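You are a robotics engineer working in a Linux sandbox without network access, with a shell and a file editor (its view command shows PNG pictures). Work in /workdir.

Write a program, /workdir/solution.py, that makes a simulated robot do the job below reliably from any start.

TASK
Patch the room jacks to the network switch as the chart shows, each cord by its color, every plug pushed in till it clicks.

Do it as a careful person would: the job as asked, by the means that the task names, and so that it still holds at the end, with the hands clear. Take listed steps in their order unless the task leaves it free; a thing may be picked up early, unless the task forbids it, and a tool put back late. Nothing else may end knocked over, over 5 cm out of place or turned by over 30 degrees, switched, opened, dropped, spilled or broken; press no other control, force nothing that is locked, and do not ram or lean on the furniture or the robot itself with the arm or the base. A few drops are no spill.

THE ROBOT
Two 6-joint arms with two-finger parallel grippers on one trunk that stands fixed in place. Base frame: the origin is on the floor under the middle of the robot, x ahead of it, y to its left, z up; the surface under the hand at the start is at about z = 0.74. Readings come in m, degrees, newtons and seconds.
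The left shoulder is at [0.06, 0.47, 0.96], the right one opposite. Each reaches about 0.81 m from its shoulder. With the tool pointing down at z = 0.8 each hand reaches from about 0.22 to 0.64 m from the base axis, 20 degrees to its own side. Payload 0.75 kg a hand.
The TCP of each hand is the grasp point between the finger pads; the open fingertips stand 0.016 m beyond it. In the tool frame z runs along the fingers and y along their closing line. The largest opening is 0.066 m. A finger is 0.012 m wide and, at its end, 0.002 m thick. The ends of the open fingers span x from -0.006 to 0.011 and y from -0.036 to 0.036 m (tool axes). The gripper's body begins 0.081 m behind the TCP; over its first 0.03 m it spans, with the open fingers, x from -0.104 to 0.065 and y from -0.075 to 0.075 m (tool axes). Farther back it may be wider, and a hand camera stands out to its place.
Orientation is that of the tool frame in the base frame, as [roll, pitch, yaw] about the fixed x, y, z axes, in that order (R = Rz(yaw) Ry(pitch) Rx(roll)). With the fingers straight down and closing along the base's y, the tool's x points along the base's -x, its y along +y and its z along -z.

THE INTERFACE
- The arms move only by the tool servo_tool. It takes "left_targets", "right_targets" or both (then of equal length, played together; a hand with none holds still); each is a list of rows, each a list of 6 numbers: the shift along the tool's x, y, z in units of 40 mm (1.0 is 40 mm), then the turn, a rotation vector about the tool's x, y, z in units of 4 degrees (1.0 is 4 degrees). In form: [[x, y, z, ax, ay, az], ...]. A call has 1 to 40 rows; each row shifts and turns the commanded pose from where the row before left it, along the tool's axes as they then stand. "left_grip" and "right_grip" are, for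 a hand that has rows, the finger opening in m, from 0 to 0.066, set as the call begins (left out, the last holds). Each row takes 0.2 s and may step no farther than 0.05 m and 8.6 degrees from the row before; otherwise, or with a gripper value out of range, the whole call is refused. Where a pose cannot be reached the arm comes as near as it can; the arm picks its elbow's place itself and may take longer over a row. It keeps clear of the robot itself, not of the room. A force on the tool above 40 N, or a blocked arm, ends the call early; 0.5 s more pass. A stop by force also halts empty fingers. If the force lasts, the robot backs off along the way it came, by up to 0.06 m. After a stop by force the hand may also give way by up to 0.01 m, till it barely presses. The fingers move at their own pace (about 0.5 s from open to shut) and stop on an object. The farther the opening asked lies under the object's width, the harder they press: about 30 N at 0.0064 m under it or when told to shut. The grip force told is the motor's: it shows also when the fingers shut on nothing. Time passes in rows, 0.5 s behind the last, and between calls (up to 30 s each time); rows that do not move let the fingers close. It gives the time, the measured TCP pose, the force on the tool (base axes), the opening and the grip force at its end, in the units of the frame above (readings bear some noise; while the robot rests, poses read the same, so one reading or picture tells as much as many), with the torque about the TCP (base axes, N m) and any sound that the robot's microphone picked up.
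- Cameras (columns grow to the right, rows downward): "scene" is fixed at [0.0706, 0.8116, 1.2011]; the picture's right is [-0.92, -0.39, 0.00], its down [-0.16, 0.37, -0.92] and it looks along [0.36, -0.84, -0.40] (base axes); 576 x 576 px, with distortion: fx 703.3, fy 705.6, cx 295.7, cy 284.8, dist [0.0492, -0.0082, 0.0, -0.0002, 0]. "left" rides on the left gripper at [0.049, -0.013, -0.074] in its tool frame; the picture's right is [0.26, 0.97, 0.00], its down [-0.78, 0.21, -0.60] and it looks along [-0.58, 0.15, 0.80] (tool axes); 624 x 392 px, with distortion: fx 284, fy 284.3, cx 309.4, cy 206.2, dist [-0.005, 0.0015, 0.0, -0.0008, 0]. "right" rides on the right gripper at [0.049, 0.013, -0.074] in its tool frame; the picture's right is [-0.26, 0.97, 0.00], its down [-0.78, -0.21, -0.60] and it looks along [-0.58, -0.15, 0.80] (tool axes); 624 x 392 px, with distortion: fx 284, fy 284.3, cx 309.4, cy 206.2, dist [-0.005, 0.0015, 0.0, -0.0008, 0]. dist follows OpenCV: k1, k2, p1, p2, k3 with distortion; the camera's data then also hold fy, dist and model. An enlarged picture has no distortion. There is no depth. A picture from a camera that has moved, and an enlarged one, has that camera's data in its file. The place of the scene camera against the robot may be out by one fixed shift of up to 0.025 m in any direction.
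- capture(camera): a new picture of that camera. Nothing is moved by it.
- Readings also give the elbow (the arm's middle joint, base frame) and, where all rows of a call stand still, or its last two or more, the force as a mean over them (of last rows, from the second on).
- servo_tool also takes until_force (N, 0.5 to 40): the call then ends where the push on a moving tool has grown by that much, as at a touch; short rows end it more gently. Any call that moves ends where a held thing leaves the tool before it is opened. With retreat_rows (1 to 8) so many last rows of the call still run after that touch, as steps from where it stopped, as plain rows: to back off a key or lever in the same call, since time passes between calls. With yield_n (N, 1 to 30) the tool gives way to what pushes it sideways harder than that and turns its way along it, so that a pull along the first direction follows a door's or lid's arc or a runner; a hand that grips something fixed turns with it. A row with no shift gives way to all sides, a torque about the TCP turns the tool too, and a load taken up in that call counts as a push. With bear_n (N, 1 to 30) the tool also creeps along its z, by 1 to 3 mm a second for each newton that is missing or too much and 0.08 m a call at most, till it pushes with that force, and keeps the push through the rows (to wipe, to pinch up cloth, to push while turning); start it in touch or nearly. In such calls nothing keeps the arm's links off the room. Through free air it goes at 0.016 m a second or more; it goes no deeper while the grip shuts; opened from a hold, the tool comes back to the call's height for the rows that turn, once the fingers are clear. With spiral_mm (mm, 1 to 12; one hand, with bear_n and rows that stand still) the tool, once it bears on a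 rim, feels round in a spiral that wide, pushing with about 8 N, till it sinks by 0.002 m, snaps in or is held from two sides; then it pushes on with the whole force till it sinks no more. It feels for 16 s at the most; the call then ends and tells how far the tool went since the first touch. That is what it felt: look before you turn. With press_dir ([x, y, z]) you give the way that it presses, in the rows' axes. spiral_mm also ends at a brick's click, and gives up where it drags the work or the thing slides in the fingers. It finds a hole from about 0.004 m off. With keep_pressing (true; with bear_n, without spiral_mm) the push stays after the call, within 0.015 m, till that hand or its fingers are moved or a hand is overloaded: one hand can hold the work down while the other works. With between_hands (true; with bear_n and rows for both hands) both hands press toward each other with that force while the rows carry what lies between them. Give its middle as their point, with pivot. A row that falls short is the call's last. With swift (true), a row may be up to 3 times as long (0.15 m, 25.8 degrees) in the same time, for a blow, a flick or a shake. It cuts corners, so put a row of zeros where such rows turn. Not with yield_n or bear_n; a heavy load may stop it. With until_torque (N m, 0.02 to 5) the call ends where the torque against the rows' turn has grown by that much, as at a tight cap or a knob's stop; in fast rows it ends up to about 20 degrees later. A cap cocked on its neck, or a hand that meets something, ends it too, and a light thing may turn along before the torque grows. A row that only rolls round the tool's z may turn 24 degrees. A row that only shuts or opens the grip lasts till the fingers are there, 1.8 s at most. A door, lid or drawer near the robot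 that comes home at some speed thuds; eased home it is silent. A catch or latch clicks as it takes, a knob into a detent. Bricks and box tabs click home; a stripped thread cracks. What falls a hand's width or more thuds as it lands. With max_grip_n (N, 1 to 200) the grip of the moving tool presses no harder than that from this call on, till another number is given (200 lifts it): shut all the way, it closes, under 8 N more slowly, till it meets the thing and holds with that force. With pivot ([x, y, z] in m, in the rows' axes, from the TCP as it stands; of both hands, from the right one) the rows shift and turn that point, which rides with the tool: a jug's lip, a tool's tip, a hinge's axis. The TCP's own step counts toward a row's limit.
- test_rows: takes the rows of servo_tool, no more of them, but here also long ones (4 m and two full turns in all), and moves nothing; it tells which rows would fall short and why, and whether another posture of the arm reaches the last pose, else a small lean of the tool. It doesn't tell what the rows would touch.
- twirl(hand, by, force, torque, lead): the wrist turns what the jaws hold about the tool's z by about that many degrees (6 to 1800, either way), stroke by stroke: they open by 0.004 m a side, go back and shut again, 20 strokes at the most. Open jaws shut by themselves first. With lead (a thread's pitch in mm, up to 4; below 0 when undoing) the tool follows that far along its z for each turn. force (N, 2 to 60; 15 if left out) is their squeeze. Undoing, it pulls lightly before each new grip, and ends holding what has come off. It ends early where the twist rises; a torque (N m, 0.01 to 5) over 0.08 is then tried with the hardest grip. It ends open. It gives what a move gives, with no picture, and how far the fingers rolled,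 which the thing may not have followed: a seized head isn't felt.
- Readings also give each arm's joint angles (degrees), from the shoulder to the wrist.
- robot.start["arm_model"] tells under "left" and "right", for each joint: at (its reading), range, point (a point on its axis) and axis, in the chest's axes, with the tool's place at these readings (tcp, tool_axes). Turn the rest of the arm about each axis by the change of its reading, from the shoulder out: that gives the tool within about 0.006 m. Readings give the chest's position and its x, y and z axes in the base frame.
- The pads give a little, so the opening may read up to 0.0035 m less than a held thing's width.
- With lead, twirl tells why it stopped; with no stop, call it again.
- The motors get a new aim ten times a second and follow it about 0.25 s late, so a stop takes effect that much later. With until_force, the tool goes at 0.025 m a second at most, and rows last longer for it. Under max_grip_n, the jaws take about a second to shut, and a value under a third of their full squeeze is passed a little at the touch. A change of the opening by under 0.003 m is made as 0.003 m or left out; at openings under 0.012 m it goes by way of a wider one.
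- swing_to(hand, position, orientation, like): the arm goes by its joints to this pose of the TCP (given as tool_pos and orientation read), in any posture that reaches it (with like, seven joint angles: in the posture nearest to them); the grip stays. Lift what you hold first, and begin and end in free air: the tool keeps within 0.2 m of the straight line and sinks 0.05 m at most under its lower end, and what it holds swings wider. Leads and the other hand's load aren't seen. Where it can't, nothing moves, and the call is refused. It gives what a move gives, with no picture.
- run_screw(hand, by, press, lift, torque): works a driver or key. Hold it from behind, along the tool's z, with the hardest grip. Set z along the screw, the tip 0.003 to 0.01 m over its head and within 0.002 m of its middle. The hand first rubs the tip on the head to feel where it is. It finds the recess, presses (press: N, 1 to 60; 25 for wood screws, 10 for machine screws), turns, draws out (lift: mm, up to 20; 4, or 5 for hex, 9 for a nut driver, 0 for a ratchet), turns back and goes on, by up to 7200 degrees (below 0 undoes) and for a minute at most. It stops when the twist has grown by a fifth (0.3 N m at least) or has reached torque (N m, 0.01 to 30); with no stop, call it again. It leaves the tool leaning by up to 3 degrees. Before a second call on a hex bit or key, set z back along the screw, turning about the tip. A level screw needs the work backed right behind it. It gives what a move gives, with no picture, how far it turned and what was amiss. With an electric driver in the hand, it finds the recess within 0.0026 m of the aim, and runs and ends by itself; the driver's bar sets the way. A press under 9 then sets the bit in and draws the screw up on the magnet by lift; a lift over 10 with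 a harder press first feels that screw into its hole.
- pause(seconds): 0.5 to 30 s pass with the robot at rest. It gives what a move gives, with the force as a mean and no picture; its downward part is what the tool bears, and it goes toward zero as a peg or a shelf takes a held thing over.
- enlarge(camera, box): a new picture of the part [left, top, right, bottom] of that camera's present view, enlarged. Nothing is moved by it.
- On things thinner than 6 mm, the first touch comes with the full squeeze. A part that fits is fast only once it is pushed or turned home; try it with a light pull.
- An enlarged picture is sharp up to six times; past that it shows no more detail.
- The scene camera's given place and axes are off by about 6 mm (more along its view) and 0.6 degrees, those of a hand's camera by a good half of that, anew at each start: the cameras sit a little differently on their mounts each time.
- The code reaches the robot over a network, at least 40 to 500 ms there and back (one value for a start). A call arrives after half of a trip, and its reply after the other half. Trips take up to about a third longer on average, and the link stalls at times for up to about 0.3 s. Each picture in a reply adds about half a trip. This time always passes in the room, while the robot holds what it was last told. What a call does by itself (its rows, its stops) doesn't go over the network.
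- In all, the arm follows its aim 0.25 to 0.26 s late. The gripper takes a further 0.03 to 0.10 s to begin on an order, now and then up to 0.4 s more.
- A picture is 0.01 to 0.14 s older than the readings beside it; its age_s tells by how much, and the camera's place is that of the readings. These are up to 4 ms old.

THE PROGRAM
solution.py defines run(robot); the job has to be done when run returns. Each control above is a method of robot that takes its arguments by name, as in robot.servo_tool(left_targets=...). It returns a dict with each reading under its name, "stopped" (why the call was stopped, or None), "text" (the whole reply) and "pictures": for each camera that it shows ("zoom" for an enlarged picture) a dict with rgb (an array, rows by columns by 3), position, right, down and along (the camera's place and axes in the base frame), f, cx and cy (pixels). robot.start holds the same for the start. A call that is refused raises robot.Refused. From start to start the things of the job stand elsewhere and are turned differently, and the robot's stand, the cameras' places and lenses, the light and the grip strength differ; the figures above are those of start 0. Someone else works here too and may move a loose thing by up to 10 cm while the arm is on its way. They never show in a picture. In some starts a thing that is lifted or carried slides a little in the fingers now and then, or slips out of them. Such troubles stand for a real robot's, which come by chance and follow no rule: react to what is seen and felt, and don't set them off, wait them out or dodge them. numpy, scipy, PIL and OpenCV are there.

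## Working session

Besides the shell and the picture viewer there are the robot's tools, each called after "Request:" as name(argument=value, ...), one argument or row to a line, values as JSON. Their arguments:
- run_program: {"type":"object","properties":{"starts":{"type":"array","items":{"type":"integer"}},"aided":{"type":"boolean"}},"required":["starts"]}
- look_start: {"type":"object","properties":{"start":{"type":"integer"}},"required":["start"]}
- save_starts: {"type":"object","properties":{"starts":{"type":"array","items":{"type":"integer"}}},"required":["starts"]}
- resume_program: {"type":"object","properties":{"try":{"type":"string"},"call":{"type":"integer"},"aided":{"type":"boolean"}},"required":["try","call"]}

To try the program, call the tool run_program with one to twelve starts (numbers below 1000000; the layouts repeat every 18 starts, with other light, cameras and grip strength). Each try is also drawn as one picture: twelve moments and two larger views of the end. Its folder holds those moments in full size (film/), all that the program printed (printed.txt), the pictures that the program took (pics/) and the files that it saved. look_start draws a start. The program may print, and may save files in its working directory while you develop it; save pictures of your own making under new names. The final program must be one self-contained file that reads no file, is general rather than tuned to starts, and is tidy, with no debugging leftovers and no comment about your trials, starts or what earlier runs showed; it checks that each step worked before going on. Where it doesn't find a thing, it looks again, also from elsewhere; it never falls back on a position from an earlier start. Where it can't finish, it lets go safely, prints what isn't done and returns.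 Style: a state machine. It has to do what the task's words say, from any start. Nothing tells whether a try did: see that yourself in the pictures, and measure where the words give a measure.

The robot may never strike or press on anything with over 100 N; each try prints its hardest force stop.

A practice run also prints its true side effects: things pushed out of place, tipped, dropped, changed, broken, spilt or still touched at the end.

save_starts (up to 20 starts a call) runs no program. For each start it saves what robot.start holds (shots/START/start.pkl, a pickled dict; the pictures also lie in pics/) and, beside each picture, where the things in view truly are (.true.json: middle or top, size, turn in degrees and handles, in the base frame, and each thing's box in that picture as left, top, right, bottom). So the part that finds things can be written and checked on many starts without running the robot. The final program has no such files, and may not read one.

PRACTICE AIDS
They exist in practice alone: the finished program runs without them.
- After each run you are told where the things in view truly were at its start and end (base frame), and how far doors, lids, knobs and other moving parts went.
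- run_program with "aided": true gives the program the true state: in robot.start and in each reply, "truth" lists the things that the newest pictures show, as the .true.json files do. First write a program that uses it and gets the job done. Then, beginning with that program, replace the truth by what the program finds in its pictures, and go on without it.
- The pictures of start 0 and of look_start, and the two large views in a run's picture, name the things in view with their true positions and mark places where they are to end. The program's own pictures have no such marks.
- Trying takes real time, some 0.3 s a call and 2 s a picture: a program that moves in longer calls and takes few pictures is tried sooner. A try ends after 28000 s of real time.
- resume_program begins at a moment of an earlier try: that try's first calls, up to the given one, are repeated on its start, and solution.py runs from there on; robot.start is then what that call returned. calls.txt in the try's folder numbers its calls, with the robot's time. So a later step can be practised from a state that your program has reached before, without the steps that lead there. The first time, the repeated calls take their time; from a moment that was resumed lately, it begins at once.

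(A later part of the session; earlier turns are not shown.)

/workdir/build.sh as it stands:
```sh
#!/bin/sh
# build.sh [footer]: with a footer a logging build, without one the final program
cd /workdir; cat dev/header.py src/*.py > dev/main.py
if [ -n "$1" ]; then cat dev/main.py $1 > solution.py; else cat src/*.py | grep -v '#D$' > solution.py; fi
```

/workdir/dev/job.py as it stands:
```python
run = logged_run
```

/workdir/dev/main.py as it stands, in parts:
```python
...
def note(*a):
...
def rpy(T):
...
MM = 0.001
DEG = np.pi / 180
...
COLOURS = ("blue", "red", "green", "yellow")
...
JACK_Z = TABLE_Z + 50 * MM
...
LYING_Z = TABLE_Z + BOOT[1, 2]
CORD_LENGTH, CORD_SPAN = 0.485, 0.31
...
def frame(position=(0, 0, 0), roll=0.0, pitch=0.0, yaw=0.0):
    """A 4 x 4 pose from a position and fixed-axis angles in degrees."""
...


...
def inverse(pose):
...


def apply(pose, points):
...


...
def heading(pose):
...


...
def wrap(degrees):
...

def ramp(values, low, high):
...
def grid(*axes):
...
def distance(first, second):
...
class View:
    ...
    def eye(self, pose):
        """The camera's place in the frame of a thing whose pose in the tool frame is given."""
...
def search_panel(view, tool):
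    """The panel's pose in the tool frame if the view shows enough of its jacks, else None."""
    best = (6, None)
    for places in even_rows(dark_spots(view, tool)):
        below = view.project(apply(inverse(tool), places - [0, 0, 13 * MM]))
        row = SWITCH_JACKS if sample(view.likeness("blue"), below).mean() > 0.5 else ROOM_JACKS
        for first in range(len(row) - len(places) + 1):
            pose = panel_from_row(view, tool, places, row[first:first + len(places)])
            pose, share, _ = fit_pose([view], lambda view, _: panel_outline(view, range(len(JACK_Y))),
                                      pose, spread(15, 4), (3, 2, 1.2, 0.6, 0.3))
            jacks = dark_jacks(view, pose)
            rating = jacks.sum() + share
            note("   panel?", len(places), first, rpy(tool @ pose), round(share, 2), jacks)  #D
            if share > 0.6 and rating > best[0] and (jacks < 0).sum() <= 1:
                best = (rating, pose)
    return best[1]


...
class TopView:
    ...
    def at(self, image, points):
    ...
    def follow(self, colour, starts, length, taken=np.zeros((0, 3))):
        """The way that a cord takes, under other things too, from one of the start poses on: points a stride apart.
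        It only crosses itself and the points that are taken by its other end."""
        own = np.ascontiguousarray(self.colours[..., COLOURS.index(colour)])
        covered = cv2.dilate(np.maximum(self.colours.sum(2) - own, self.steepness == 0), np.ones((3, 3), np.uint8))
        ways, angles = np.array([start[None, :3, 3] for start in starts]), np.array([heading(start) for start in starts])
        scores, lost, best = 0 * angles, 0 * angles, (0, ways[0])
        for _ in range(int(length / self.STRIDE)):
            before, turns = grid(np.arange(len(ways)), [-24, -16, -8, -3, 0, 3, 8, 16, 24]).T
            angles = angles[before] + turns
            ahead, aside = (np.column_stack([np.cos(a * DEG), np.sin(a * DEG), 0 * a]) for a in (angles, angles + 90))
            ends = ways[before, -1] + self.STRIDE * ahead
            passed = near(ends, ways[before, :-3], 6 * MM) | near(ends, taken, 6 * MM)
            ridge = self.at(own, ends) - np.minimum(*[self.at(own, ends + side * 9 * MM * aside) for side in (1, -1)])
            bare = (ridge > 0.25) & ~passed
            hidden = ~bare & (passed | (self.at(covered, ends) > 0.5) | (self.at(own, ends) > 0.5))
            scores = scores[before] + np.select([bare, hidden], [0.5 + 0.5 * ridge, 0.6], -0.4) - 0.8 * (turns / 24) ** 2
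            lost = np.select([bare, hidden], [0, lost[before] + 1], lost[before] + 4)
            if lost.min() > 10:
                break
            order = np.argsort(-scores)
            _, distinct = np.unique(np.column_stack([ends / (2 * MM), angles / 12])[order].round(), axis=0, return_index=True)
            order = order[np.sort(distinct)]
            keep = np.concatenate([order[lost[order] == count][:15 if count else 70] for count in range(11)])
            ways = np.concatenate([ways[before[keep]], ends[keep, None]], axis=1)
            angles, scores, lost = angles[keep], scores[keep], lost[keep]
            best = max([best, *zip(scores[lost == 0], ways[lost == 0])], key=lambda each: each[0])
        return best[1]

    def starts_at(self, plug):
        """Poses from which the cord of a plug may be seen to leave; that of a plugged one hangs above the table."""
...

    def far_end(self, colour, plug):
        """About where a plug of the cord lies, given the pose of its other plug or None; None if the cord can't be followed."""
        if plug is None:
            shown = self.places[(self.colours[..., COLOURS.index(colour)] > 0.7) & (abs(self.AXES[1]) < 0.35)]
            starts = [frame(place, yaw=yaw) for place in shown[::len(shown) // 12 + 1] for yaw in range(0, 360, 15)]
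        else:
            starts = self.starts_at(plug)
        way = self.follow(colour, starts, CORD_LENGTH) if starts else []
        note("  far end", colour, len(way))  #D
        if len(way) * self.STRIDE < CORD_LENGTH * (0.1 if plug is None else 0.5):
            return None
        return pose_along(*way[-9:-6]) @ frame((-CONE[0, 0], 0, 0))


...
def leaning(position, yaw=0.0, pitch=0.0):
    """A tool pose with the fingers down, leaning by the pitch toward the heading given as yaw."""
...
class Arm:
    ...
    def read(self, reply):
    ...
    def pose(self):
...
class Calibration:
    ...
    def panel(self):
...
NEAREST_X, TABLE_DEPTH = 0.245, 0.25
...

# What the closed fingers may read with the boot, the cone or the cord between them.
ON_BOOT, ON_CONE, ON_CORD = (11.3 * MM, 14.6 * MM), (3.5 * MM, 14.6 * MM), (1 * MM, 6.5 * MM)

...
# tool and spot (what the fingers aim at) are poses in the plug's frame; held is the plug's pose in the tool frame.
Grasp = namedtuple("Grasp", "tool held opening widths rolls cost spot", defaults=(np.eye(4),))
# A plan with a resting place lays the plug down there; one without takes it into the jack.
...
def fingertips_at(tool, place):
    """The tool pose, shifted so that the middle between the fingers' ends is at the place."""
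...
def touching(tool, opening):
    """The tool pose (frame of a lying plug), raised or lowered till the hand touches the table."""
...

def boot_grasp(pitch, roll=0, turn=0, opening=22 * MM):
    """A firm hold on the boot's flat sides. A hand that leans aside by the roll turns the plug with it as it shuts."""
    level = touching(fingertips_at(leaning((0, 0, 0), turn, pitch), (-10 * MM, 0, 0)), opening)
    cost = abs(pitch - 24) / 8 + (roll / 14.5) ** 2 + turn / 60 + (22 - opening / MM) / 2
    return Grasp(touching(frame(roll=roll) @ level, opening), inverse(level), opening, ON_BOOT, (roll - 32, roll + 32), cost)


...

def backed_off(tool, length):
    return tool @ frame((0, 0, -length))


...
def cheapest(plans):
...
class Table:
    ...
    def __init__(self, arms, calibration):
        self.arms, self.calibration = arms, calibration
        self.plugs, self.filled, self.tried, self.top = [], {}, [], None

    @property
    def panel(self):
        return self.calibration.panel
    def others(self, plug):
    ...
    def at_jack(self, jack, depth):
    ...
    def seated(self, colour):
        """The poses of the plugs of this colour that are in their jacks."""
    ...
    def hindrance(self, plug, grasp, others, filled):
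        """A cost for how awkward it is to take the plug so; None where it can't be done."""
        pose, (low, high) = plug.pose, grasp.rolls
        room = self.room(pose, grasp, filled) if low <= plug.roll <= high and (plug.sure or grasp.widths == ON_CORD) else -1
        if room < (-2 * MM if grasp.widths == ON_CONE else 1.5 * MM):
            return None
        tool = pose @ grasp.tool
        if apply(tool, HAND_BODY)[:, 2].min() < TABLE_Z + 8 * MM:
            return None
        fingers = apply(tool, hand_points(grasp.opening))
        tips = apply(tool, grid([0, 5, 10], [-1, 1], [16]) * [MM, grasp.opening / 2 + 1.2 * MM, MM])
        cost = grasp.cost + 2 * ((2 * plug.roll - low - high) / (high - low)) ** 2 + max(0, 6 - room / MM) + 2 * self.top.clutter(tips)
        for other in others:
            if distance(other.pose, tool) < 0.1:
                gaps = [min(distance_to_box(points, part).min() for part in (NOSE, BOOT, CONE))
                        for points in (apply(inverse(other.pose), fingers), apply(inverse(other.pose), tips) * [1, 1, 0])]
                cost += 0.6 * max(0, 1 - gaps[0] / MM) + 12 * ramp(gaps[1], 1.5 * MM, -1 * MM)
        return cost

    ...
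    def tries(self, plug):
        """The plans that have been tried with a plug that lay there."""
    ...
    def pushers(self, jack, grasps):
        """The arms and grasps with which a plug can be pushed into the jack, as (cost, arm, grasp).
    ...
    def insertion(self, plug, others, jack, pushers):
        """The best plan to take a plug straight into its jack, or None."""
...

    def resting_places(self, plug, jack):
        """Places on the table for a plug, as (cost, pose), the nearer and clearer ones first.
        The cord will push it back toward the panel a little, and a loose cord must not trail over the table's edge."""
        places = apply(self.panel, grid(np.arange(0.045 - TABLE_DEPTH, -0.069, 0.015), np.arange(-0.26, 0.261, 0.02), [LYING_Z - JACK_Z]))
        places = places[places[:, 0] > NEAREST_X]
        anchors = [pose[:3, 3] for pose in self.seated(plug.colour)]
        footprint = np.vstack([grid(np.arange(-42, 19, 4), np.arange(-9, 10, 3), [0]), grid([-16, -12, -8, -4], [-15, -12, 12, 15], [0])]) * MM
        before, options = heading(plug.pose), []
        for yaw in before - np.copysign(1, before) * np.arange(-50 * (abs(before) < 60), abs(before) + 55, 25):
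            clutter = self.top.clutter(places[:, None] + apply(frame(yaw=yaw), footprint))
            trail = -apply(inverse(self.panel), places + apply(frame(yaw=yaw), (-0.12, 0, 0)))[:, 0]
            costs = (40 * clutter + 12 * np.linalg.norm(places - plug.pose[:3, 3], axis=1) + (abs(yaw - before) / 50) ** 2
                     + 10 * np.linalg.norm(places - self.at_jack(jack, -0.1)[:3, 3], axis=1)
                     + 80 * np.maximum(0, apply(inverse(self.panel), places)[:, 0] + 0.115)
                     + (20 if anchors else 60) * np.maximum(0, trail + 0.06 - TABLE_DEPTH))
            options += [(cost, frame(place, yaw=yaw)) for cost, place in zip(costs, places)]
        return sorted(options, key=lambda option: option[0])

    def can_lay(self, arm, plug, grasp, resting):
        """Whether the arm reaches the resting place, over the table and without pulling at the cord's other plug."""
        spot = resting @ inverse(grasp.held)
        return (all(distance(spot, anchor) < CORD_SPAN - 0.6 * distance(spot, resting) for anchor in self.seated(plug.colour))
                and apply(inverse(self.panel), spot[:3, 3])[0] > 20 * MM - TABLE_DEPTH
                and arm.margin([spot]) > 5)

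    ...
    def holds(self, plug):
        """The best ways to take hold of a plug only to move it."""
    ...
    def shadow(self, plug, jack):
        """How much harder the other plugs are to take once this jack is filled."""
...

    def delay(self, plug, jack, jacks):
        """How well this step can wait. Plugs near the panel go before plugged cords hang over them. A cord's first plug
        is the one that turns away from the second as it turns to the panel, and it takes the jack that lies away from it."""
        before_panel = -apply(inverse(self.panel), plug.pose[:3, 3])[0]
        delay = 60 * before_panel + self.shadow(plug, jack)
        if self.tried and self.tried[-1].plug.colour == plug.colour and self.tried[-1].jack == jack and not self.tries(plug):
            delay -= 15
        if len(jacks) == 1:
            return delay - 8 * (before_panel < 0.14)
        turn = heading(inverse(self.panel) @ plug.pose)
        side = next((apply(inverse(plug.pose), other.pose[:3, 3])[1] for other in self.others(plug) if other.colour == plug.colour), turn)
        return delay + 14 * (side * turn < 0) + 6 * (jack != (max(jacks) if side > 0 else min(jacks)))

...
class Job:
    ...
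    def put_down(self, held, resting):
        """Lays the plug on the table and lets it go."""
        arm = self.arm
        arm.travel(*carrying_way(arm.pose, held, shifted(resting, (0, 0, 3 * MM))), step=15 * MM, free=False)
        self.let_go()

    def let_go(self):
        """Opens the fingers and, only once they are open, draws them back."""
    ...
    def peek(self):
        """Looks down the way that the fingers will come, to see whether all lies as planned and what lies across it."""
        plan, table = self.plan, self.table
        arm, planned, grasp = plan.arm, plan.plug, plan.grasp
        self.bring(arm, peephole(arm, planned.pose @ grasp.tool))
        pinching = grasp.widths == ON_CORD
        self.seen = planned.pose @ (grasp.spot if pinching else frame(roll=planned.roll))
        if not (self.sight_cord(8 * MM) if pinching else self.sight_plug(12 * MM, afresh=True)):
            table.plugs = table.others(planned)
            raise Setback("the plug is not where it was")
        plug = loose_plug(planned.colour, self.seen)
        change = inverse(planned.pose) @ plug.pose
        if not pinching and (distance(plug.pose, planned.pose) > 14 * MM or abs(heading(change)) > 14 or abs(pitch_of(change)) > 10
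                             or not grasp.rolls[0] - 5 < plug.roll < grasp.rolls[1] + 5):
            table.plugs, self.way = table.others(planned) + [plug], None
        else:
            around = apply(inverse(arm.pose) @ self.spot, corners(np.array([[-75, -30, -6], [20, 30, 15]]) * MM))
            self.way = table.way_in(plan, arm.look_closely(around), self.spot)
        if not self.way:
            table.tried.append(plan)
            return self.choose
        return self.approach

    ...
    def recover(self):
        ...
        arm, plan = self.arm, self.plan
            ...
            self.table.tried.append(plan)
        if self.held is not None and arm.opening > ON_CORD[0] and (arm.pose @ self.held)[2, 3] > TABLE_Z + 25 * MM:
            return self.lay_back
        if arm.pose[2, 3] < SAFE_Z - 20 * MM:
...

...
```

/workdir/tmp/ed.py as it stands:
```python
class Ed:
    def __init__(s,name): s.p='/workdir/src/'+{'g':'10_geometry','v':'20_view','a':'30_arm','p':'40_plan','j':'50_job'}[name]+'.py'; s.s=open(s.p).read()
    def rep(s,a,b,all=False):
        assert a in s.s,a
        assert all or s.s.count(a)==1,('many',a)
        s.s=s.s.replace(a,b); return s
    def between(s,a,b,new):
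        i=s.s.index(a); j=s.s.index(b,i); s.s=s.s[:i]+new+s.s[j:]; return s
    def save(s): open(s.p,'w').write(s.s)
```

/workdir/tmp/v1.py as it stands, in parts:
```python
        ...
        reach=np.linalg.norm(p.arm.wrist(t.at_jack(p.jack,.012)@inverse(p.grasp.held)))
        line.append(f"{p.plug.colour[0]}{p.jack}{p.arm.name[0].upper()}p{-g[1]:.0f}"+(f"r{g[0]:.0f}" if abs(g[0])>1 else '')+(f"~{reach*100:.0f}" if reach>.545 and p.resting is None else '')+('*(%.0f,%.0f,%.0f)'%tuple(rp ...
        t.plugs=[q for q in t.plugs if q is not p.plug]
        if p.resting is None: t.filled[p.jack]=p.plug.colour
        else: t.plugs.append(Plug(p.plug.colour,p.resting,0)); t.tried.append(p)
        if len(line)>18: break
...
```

```bash
cd /workdir; cat tmp/c1.txt tmp/c2.txt; pgrep -f corpus.py; cat > tmp/e1.py <<'EOF'
from ed import Ed
p=Ed('p')
p.rep("ON_BOOT, ON_CONE, ON_CORD = (11.3 * MM, 14.6 * MM), (3.5 * MM, 14.6 * MM), (1 * MM, 6.5 * MM)",
      "ON_BOOT, ON_CONE, ON_CORD = (10.3 * MM, 14.6 * MM), (3.5 * MM, 14.6 * MM), (-1 * MM, 6.5 * MM)")
p.rep("# What the closed fingers may read with the boot, the cone or the cord between them.",
      "# What the closed fingers may read with the boot, the cone or the cord between them; a raised cord is wedged in above the tips.")
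p.rep('''Grasp = namedtuple("Grasp", "tool held opening widths rolls cost spot", defaults=(np.eye(4),))''',
      '''# The grasp suits a plug with the given roll, and so many rolls evenly spaced around (0 for any).
Grasp = namedtuple("Grasp", "tool held opening widths cost roll sides spot", defaults=(0, 0, np.eye(4)))''')
p.between('def boot_grasp(','def backed_off','''def boot_grasp(pitch, roll=0, turn=0, opening=22 * MM, skew=0, sides=1):
    """A firm hold on the boot's flat sides. A hand that is rolled or skewed against the plug turns it as it shuts."""
    middle = np.array([-10 * MM, 0, 0])
    level = touching(fingertips_at(leaning(middle, turn, pitch), middle), opening)
    tool = touching(frame(middle, roll, 0, skew) @ frame(-middle) @ level, opening)
    cost = abs(pitch - 24) / 8 + (roll / 14.5) ** 2 + turn / 60 + abs(22 - opening / MM) / 2
    return Grasp(tool, inverse(level), opening, ON_BOOT, cost, roll, sides)


def cone_pinch(roll, turn):
    """A hold on the round cone, which stays as it lies however the hand leans aside."""
    tool = frame(roll=roll) @ leaning((0, 0, 0), turn)
    tool = fingertips_at(tool, np.array([-31.5 * MM, 0, 0]) + 5 * MM * tool[:3, 2])
    return Grasp(touching(tool, 16 * MM), inverse(touching(tool, 7.5 * MM)), 16 * MM, ON_CONE, 4.5 + abs(roll) / 10 + turn / 180)


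def cord_pinch(roll, pitch, turn):
    """A hold on a cord that lies on the table, in the frame of the spot that is pinched."""
    tool = fingertips_at(frame(roll=roll) @ leaning((0, 0, 0), turn, pitch), (0, 0, 0))
    cost = 7 + (roll / 14) ** 2 + abs(pitch) / 20 + turn / 180
    return Grasp(touching(tool, 16 * MM), inverse(touching(tool, 4 * MM)), 16 * MM, ON_CORD, cost)


def mismatch(grasp, roll):
    """How badly a plug's roll suits the grasp; up to 1 the fingers turn it straight."""
    return abs(wrap((roll - grasp.roll) * grasp.sides)) / max(grasp.sides, 1) / 32


PITCHES = (18, 25, 32, 38)
PLAIN_GRASPS = [boot_grasp(pitch) for pitch in PITCHES]
INSERTING_GRASPS = (PLAIN_GRASPS
                    + [boot_grasp(pitch, roll, 0, 20 * MM) for pitch in PITCHES for roll in (0, 8, -8, 16, -16, 22, -22, 28, -28, 36, -36)]
                    + [boot_grasp(pitch, 0, 0, (22 + abs(skew) / 3) * MM, skew) for pitch in PITCHES for skew in (12, -12, 24, -24)])
MOVING_GRASPS = ([boot_grasp(pitch, 0, turn, sides=4) for pitch in (0, 18, 32) for turn in (0, 180)]
                 + [boot_grasp(pitch, roll, turn, 20 * MM, sides=4) for pitch in (0, 18, 34) for roll in (13, -13, 26, -26) for turn in (0, 180)]
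                 + [cone_pinch(roll, turn) for roll in (0, 15, -15, 24, -24, 32, -32, 40, -40) for turn in (0, 180)])
CORD_PINCHES = [cord_pinch(*angles) for angles in itertools.product((0, 16, -16), (0, 25, -20), (0, 180))]


''')
p.rep('''        self.plugs, self.filled, self.tried, self.top = [], {}, [], None
''','''        self.plugs, self.filled, self.tried, self.top = [], {}, [], None
        # For each jack, where its plug lay last.
        self.places = {}
''')
p.rep('''        pose, (low, high) = plug.pose, grasp.rolls
        room = self.room(pose, grasp, filled) if low <= plug.roll <= high and (plug.sure or grasp.widths == ON_CORD) else -1
''','''        pose, askew = plug.pose, mismatch(grasp, plug.roll)
        room = self.room(pose, grasp, filled) if askew <= 1 and (plug.sure or grasp.widths == ON_CORD) else -1
''')
p.rep("2 * ((2 * plug.roll - low - high) / (high - low)) ** 2","2 * askew ** 2")
p.between('    def resting_places(','    def can_lay','''    def resting_places(self, plug, jack):
        """Places on the table for a plug, as (cost, pose), the nearer and clearer ones first. It should lie clear of the panel
        and not where it lay in vain before. A loose cord must be pulled, not pushed, and not trail over the table's edge."""
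        local = grid(np.arange(0.045 - TABLE_DEPTH, -0.069, 0.015), np.arange(-0.28, 0.281, 0.02), [LYING_Z - JACK_Z])
        local = local[apply(self.panel, local)[:, 0] > NEAREST_X]
        places, loose = apply(self.panel, local), not self.seated(plug.colour)
        vain = [plan.resting for plan in self.tried if plan.jack == jack and plan.resting is not None and not self.tries(plan.plug, plug)]
        costs = (12 * np.linalg.norm(places - plug.pose[:3, 3], axis=1) + 80 * np.maximum(0, local[:, 0] + 0.115)
                 + 10 * np.linalg.norm(places - self.at_jack(jack, -0.1)[:3, 3], axis=1)
                 + 30 * loose * np.maximum(0, 0.03 - apply(inverse(plug.pose), places)[:, 0])
                 + sum(4 * ramp(np.linalg.norm(places - pose[:3, 3], axis=1), 0.12, 0.03) for pose in vain))
        footprint = np.vstack([grid(np.arange(-42, 19, 4), np.arange(-9, 10, 3), [0]), grid([-16, -12, -8, -4], [-15, -12, 12, 15], [0])]) * MM
        before, options = heading(plug.pose), []
        for yaw in before - np.copysign(1, before) * np.arange(-50 * (abs(before) < 60), abs(before) + 55, 25):
            clutter = self.top.clutter(places[:, None] + apply(frame(yaw=yaw), footprint))
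            trail = 0.12 * np.cos(yaw * DEG) - local[:, 0]
            extra = 40 * clutter + (abs(yaw - before) / 50) ** 2 + (60 if loose else 20) * np.maximum(0, trail + 0.06 - TABLE_DEPTH)
            options += [(cost, frame(place, yaw=yaw)) for cost, place in zip(costs + extra, places)]
        return sorted(options, key=lambda option: option[0])

''')
p.rep("if plan.jack == jack and plan.resting is not None and not self.tries(plan.plug, plug)]","if plan.jack == jack and plan.resting is not None\n                and distance(plan.plug.pose, plug.pose) > 20 * MM]")
p.between('    def delay(self','        return best','''    def pairs(self, colour, jacks):
        """The loose plugs of a colour, each with the jack that leaves the cord uncrossed.
        That only shows while the cord lies as it was found; later each plug is told by its place."""
        plugs, known = [plug for plug in self.plugs if plug.colour == colour], all(jack in self.places for jack in jacks)

        def misfit(plug, jack):
            side = next((apply(inverse(plug.pose), other.pose[:3, 3])[1] for other in plugs if other is not plug), heading(plug.pose))
            return distance(plug.pose, self.places[jack]) if known else side if jack == min(jacks) else -side

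        pairs = min((list(zip(plugs, order)) for order in itertools.permutations(jacks)), key=lambda pairs: sum(misfit(*pair) for pair in pairs))
        self.places.update((jack, plug.pose) for plug, jack in pairs)
        return pairs

    def burdened(self):
        """The colours of the cords on which another loose cord lies, to be dragged along with them."""
        covers = {plug.colour: self.top.covers(plug.colour, plug.pose) for plug in self.plugs}
        note("  covers", {c: (np.array(list(v.values())) / MM).round().tolist() for c, v in covers.items()})  #D
        return {lower for lower, upper in itertools.permutations(covers, 2)
                if not self.seated(upper) and covers[lower][upper] > covers[upper][lower] + 4 * MM}

    def delay(self, plug, jack, jacks, burdened):
        """How well this step can wait. Plugs near the panel go before plugged cords hang over them, and upper cords before
        lower ones. A cord's first plug is the one that turns away from the second as it turns to the panel."""
        before_panel = -apply(inverse(self.panel), plug.pose[:3, 3])[0]
        delay = 60 * before_panel + self.shadow(plug, jack)
        if self.tried and self.tried[-1].jack == jack and not self.tries(plug):
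            delay -= 15
        if len(jacks) == 1:
            return delay + (25 if burdened else -8 * (before_panel < 0.14))
        return delay + 4 * burdened + 20 * (jack != (max(jacks) if heading(plug.pose) > 0 else min(jacks)))

    def next_plan(self, chart):
        """The step to take next, or None if no plug can be reached."""
        steps, best, burdened = [], None, self.burdened()
        for colour, ends in chart.items():
            jacks = [jack for jack in ends if jack not in self.filled]
            steps += [(self.delay(plug, jack, jacks, colour in burdened), plug, jack) for plug, jack in self.pairs(colour, jacks)]
        for delay, plug, jack in sorted(steps, key=lambda step: step[0]):
            if best and delay >= best.cost:
                break
            plan = self.insertion(plug, self.others(plug), jack, self.pushers(jack, INSERTING_GRASPS))
            if not plan or plan.cost > 12:
                relay = self.relay(plug, jack, self.holds(plug))
                plan = cheapest([plan, relay and relay._replace(cost=relay.cost + 3)])
            best = cheapest([best, plan and plan._replace(cost=delay + max(0, plan.cost - 8) / 3)])
            note("   option", plug.colour, rpy(inverse(self.panel) @ plug.pose)[[0, 1, 5]], jack, round(delay, 1), plan and (round(plan.cost, 1), plan.resting is not None))  #D
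XXXX''') if False else None
s=p.s; i=s.index('    def delay(self'); 
p.s=s[:i]+open('/workdir/tmp/e1_tail.txt').read()
p.save()
v=Ed('v')
v.rep('''            if lost.min() > 10:
                break
            order = np.argsort(-scores)
''','''            order = np.flatnonzero(lost <= 10)
            if not len(order):
                break
            order = order[np.argsort(-scores[order])]
''')
v.rep('''    def far_end(self''','''    def covers(self, colour, plug):
        """For each colour, the length over which it shows on the way of this plug's cord."""
        way = self.follow(colour, self.starts_at(plug), CORD_LENGTH)
        shown = self.at(self.colours, np.linspace(way, np.vstack([way[1:], way[-1:]]), 4, endpoint=False).reshape(-1, 3))
        return dict(zip(COLOURS, (shown > 0.6).sum(0) * self.STRIDE / 4))

    def far_end(self''')
v.save()
j=Ed('j')
j.rep("or not grasp.rolls[0] - 5 < plug.roll < grasp.rolls[1] + 5):","or mismatch(grasp, plug.roll) > 1.15):")
j.rep('''step=15 * MM, free=False)
        self.let_go()''','''step=15 * MM, free=False)
        self.table.places[self.plan.jack] = resting
        self.let_go()''')
j.rep("arm.opening > ON_CORD[0] and","(plan.grasp.widths == ON_CORD or arm.opening > 1 * MM) and")
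j.save()
EOF
python3 - <<'EOF'
s=open('/workdir/tmp/e1.py').read()
i=s.index("p.between('    def delay(self'"); k=s.index("XXXX''') if False else None\n")
body=s[i:k]; body=body[body.index("'''    def pairs")+3:]
open('/workdir/tmp/e1_tail.txt','w').write(body+"        return best\n")
open('/workdir/tmp/e1.py','w').write(s[:i]+s[k+len("XXXX''') if False else None\n"):])
EOF
cd tmp; python3 e1.py; cd ..; ./build.sh dev/job.py; sed -i 's/t.tried.append(p)/t.tried.append(p); t.places[p.jack]=p.resting/; s/+(f"r{g\[0\]:.0f}"/+(f"s{g[2]:.0f}" if 5<abs(g[2])<90 else "")+(f"r{g[0]:.0f}"/' tmp/v1.py; cd tmp; python3 v1.py 2>&1 | tee v_new.txt
```

```text
All plugs are in.
031_start50 532 1071 1072
11132
11170
0 8 g7Lp18r-22 g3Lp18 r1Lp18 r8Lp37s-15r-9 b6Lp24s-13r-6 y5Lp18 b0Lp16s-25r-8 y10Lp18r-13*(-145,-180,-86) y10Rp18 10s
1 8 r1Lp-18r13*(-115,40,-118) r1Lp25 g7Lp-0r-32*(-115,0,83) g7Lp25 g3Lp18r-16 r8Lp25r22 b6Lp25 y5Lp25 b0Lp18 y10Lp38~57 17s
2 8 g7Rp25r-16 g3Rp18*(-130,40,84) g3Lp18 r1Lp-0r32*(-115,-20,-84) r1Lp25 r8Lp18r13*(-115,-100,-84) r8Rp18 b6Rp32 y5Lp25 b0Rp18*(-160,60,98) b0Lp18 y10Lp18*(-175,-80,-92) y10Rp18 14s
3 8 r1Lp18 r8Lp37s-15r-9~56 g7Lp18r-8~58 g3Lp18 y5Lp25 b6Lp23s-26r-11 b0Lp16s-25r-8 y10Lp18*(-205,-200,-92) y10Rp25~55 14s
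4 8 r1Lp-0r32*(-115,40,-65) r1Lp25 r8Lp18*(-145,-100,-66) r8Rp25 g7Rp25r-8 g3Rp32*(-130,80,82) g3Lp25 b6Rp38 b0Rp18*(-175,60,88) b0Lp18 y10Lp18r13*(-145,-100,-71) y10Rp18 STUCK [('yellow', array([-23.4,  -5.5, -97. ]))] 28s
5 8 r1Lp18r8 r8Lp18*(-130,-100,-94) r8Rp18 g7Rp32r-16 g3Rp18*(-130,40,80) g3Lp18 b6Rp32 y5Lp25 b0Lp16s-25r-8 y10Lp32*(-130,-120,-102) y10Rp18 12s
6 8 g7Lp18r-8 g3Lp25 r1Lp-0*(-115,40,-113) r1Lp25 r8Lp32 y5Lp25r-8 b6Rp38~58 b0Rp18r13*(-160,-40,90) b0Lp18 y10Lp32r-28~57 12s
7 8 g7Lp16s-25r-8 r1Lp-34r13*(-115,80,-120) r1Lp18 r8Lp18r8 g3Lp18r-8 y5Lp-0r24*(-115,-60,-89) y5Lp25 y10Lp38r8 b6Lp25 b0Lp18r16 18s
8 8 g7Rp25r-8 g3Rp18*(-115,100,75) g3Lp25 r1Lp18r16 r8Lp18*(-130,-40,-78) r8Rp18 y5Lp32~55 b6Rp18 y10Rp25 b0Rp18r13*(-160,80,84) b0Lp18 13s
9 8 r1Lp38r8 r8Lp38 g7Rp38r-8~58 g3Rp18*(-115,-40,86) g3Lp18 b6Lp25 y5Lp25 b0Lp25 y10Lp38~58 7s
10 8 g7Lp-0r-32*(-115,40,76) g7Lp32 g3Lp25 r1Lp-0r32*(-115,80,-85) r1Lp25 r8Lp25r16~55 y5Lp32 b6Lp25 y10Lp18r-13*(-160,-180,-72) y10Rp25 b0Lp25r16 16s
11 8 g7Rp34r-13*(-115,-60,50) g7Lp25 g3Lp18r-8 r1Lp-0r26*(-115,0,-84) r1Lp25 r8Lp32r16 y5Lp38r16 y10Lp38~57 b6Lp25 b0Lp18 23s
12 8 g7Lp-0r-24*(-100,20,84) g7Lp25 g3Lp18r-8 y5Lp25 b6Lp18 y10Lp38 b0Lp18r16 r8Lp-18r13*(-115,0,-100) r8Lp25 STUCK [('red', array([ -25. ,   53.6, -100. ]))] 19s
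13 8 r1Lp18r22 r8Lp18r13*(-130,-60,-80) r8Rp25 g7Rp25r-22 g3Rp18*(-145,120,98) g3Lp25 y5Lp38 y10Rp18 b6Rp25 b0Rp18r13*(-175,80,89) b0Lp18 15s
14 6 g7Rp25r-22 g3Rp18r-13*(-115,20,74) g3Lp18 r1Lp18r22 r8Lp18*(-130,-60,-74) r8Rp18 b6Rp25r8 y5Lp25 10s
15 8 r1Lp18r16 g7Rp18r-16 g3Rp18*(-130,60,93) g3Lp18 r8Lp18*(-115,-100,-83) r8Rp18 y5Lp25 b6Rp25r8 y10Rp18r8 b0Rp18*(-145,20,67) b0Lp25 16s
16 8 r1Lp18r22 r8Lp18r13*(-130,-60,-82) r8Rp25 g7Rp25r-8 g3Rp18*(-130,100,85) g3Lp25 b6Rp25r8 y5Lp38 b0Rp18r13*(-145,80,73) b0Lp25 y10Lp18*(-175,-40,-92) y10Rp18 9s
17 8 r1Lp25r16 r8Lp38 g7Rp34r-13*(-145,-40,73) g7Lp25 g3Rp32*(-145,-40,73) g3Lp25 b6Lp25 y5Lp25 b0Lp18 y10Lp38~57 14s
```

```bash
cd /workdir; pgrep -af corpus.py; cat tmp/c1.txt tmp/c2.txt | tail -20; wc -l src/*; cat build.sh; cat dev/header.py dev/job.py
```

```text
    self.plan = self.table.next_plan(self.chart)
                ~~~~~~~~~~~~~~~~~~~~^^^^^^^^^^^^
  File "/workdir/runs/031_start52/solution.py", line 1694, in next_plan
    relay = self.relay(plug, jack, self.holds(plug))
                                   ~~~~~~~~~~^^^^^^
  File "/workdir/runs/031_start52/solution.py", line 1612, in holds
    for grasp in MOVING_GRASPS + self.tail_pinches(plug):
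                                 ~~~~~~~~~~~~~~~~~^^^^^^
  File "/workdir/runs/031_start52/solution.py", line 1602, in tail_pinches
    for pose, along in self.top.tail(plug.colour, plug.pose, self.seated(plug.colour)):
                       ~~~~~~~~~~~~~^^^^^^^^^^^^^^^^^^^^^^^^^^^^^^^^^^^^^^^^^^^^^^^^^^
  File "/workdir/runs/031_start52/solution.py", line 906, in tail
    way = self.follow(colour, self.starts_at(plug), 0.22, taken)[:25]
          ~~~~~~~~~~~^^^^^^^^^^^^^^^^^^^^^^^^^^^^^^^^^^^^^^^^^^^
  File "/workdir/runs/031_start52/solution.py", line 885, in follow
    if lost.min() > 10:
       ~~~~~~~~^^
    return umr_minimum(a, axis, None, out, keepdims, initial, where)
ValueError: zero-size array to reduction operation minimum which has no identity
   161 src/10_geometry.py
   795 src/20_view.py
   270 src/30_arm.py
   449 src/40_plan.py
   603 src/50_job.py
  2278 total
#!/bin/sh
# build.sh [footer]: with a footer a logging build, without one the final program
cd /workdir; cat dev/header.py src/*.py > dev/main.py
if [ -n "$1" ]; then cat dev/main.py $1 > solution.py; else cat src/*.py | grep -v '#D$' > solution.py; fi
import pickle as _pickle, time as _time, traceback as _tb
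import numpy as _np
_np.set_printoptions(precision=2, suppress=True, linewidth=200)
_LOG = []
_STATE = {"n": 0, "file": None, "shots": 0, "t": 0, "most": 1300, "began": _time.time(), "seconds": 4200}
def extra(r):
    return [l for l in r["text"].split("\n") if not l.startswith(("stops so far", "t:", "left_", "right_", "chest", "left joints", "right joints"))]
def note(*a):
    if _STATE["file"]: print(f"[{_STATE['n']}]", *a, file=_STATE["file"], flush=True)
def rpy(T):
    return _np.r_[T[:3, 3] * 1000, Rotation.from_matrix(T[:3, :3]).as_euler("xyz", degrees=True)].round(1)
def snap(name, v, items=()):
    if not _STATE["file"]: return
    im = (255 * (v.rgb[..., ::-1] / 255.) ** 0.7).astype(_np.uint8).copy()
    for P, col in items:
        for p in v.project(P): cv2.circle(im, tuple(p.round().astype(int)), 1 if v.focal > 500 else 0, col, -1)
    cv2.imwrite(f"s{_STATE['n']:04d}_{name}.jpg", im[::-1, ::-1], [1, 88])
def plugpts(v, T):
    return apply(T, _np.vstack([e.points[::2] for e in plug_by_contrast(False)(v, T)[:4]]))
def keep(name, obj):
    if _STATE["file"]: _LOG.append((_STATE["n"], "keep", name, _pickle.loads(_pickle.dumps(obj))))
class Recorder:
    def __init__(s, robot):
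        s._r = robot; s.start = robot.start; s.Refused = robot.Refused; s.truth = robot.start.get("truth")
        _STATE["file"] = open("log.txt", "w"); s._store("start", {}, robot.start)
    def _store(s, name, k, r):
        q = dict(r); q["pictures"] = {c: {a: b for a, b in p.items() if a != "rgb"} for c, p in (r.get("pictures") or {}).items()}
        _LOG.append((_STATE["n"], name, k, q))
    def __getattr__(s, name):
        def call(**k):
            if _STATE["n"] >= _STATE["most"] or _time.time() - _STATE["began"] > _STATE["seconds"]: raise SystemError("call budget")
            r = getattr(s._r, name)(**k); _STATE["n"] += 1; s._store(name, k, r)
            if r.get("truth") is not None: s.truth = r["truth"]
            if name not in ("capture", "enlarge") and extra(r): note("  !!", extra(r))
            return r
        return call
    def close(s):
        _pickle.dump(_LOG, open("log.pkl", "wb"))
def truths(job, colour):
    return [(t['centre'], t['yaw'], t['tilt']) for t in (getattr(job.robot, 'truth', None) or []) if t['name'] == colour + ' plug']
def show_tip(job, tag):
    a = job.arm; note("  tip", tag, rpy(inverse(plug_in(job.jack, 0)) @ a.pose @ job.held), a.force.round(), a.clicked)
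def show_plan(job):
    p = job.plan; g = Rotation.from_matrix((p.grasp.tool @ FINGERS_DOWN)[:3, :3]).as_euler("XYZ", degrees=True).round()
    note("PLAN", p.arm.name, p.plug.colour, rpy(inverse(job.panel) @ p.plug.pose), "jack", p.jack, "grasp", g, round(p.grasp.opening * 1000), "rest", None if p.resting is None else rpy(inverse(job.panel) @ p.resting), round(p.cost, 1), "" if p.plug.sure else "VAGUE", f"TAIL{distance(p.grasp.spot, _np.eye(4)) * 1000:.0f}" if p.grasp.widths == ON_CORD else "CONE" if p.grasp.widths == ON_CONE else "")
def show_table(job):
    t = job.table; keep("table", (t.panel, dict(t.filled), [tuple(p) for p in t.plugs], None, [a.errors for a in job.arms]))
    top = t.top; pal = _np.array([[255,80,0],[0,0,255],[0,200,0],[0,220,255]], _np.float32)
    im = _np.clip(top.colours @ pal + (top.steepness > 0)[..., None] * 60 * (1 - top.colours.sum(2, keepdims=True)), 0, 255).astype(_np.uint8)
    for p in t.plugs:
        for q in apply(inverse(top.origin) @ p.pose, _np.vstack([corners(BOOT), corners(NOSE)[4:]]))[:, 1::-1] / top.CELL: cv2.circle(im, tuple(q.round().astype(int)), 1, (255, 255, 255) if p.sure else (255, 0, 255), -1)
    if _STATE['file']: cv2.imwrite(f"t{_STATE['n']:04d}_top.png", im[::-1, ::-1][:, 70:-70])
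def logged_run(robot):
    robot = Recorder(robot)
    try: Job(robot).run()
    except SystemError: note('CUT OFF'); print('cut off by the development budget')
    except Exception: note(_tb.format_exc()); raise
    finally: robot.close()
run = logged_run
```

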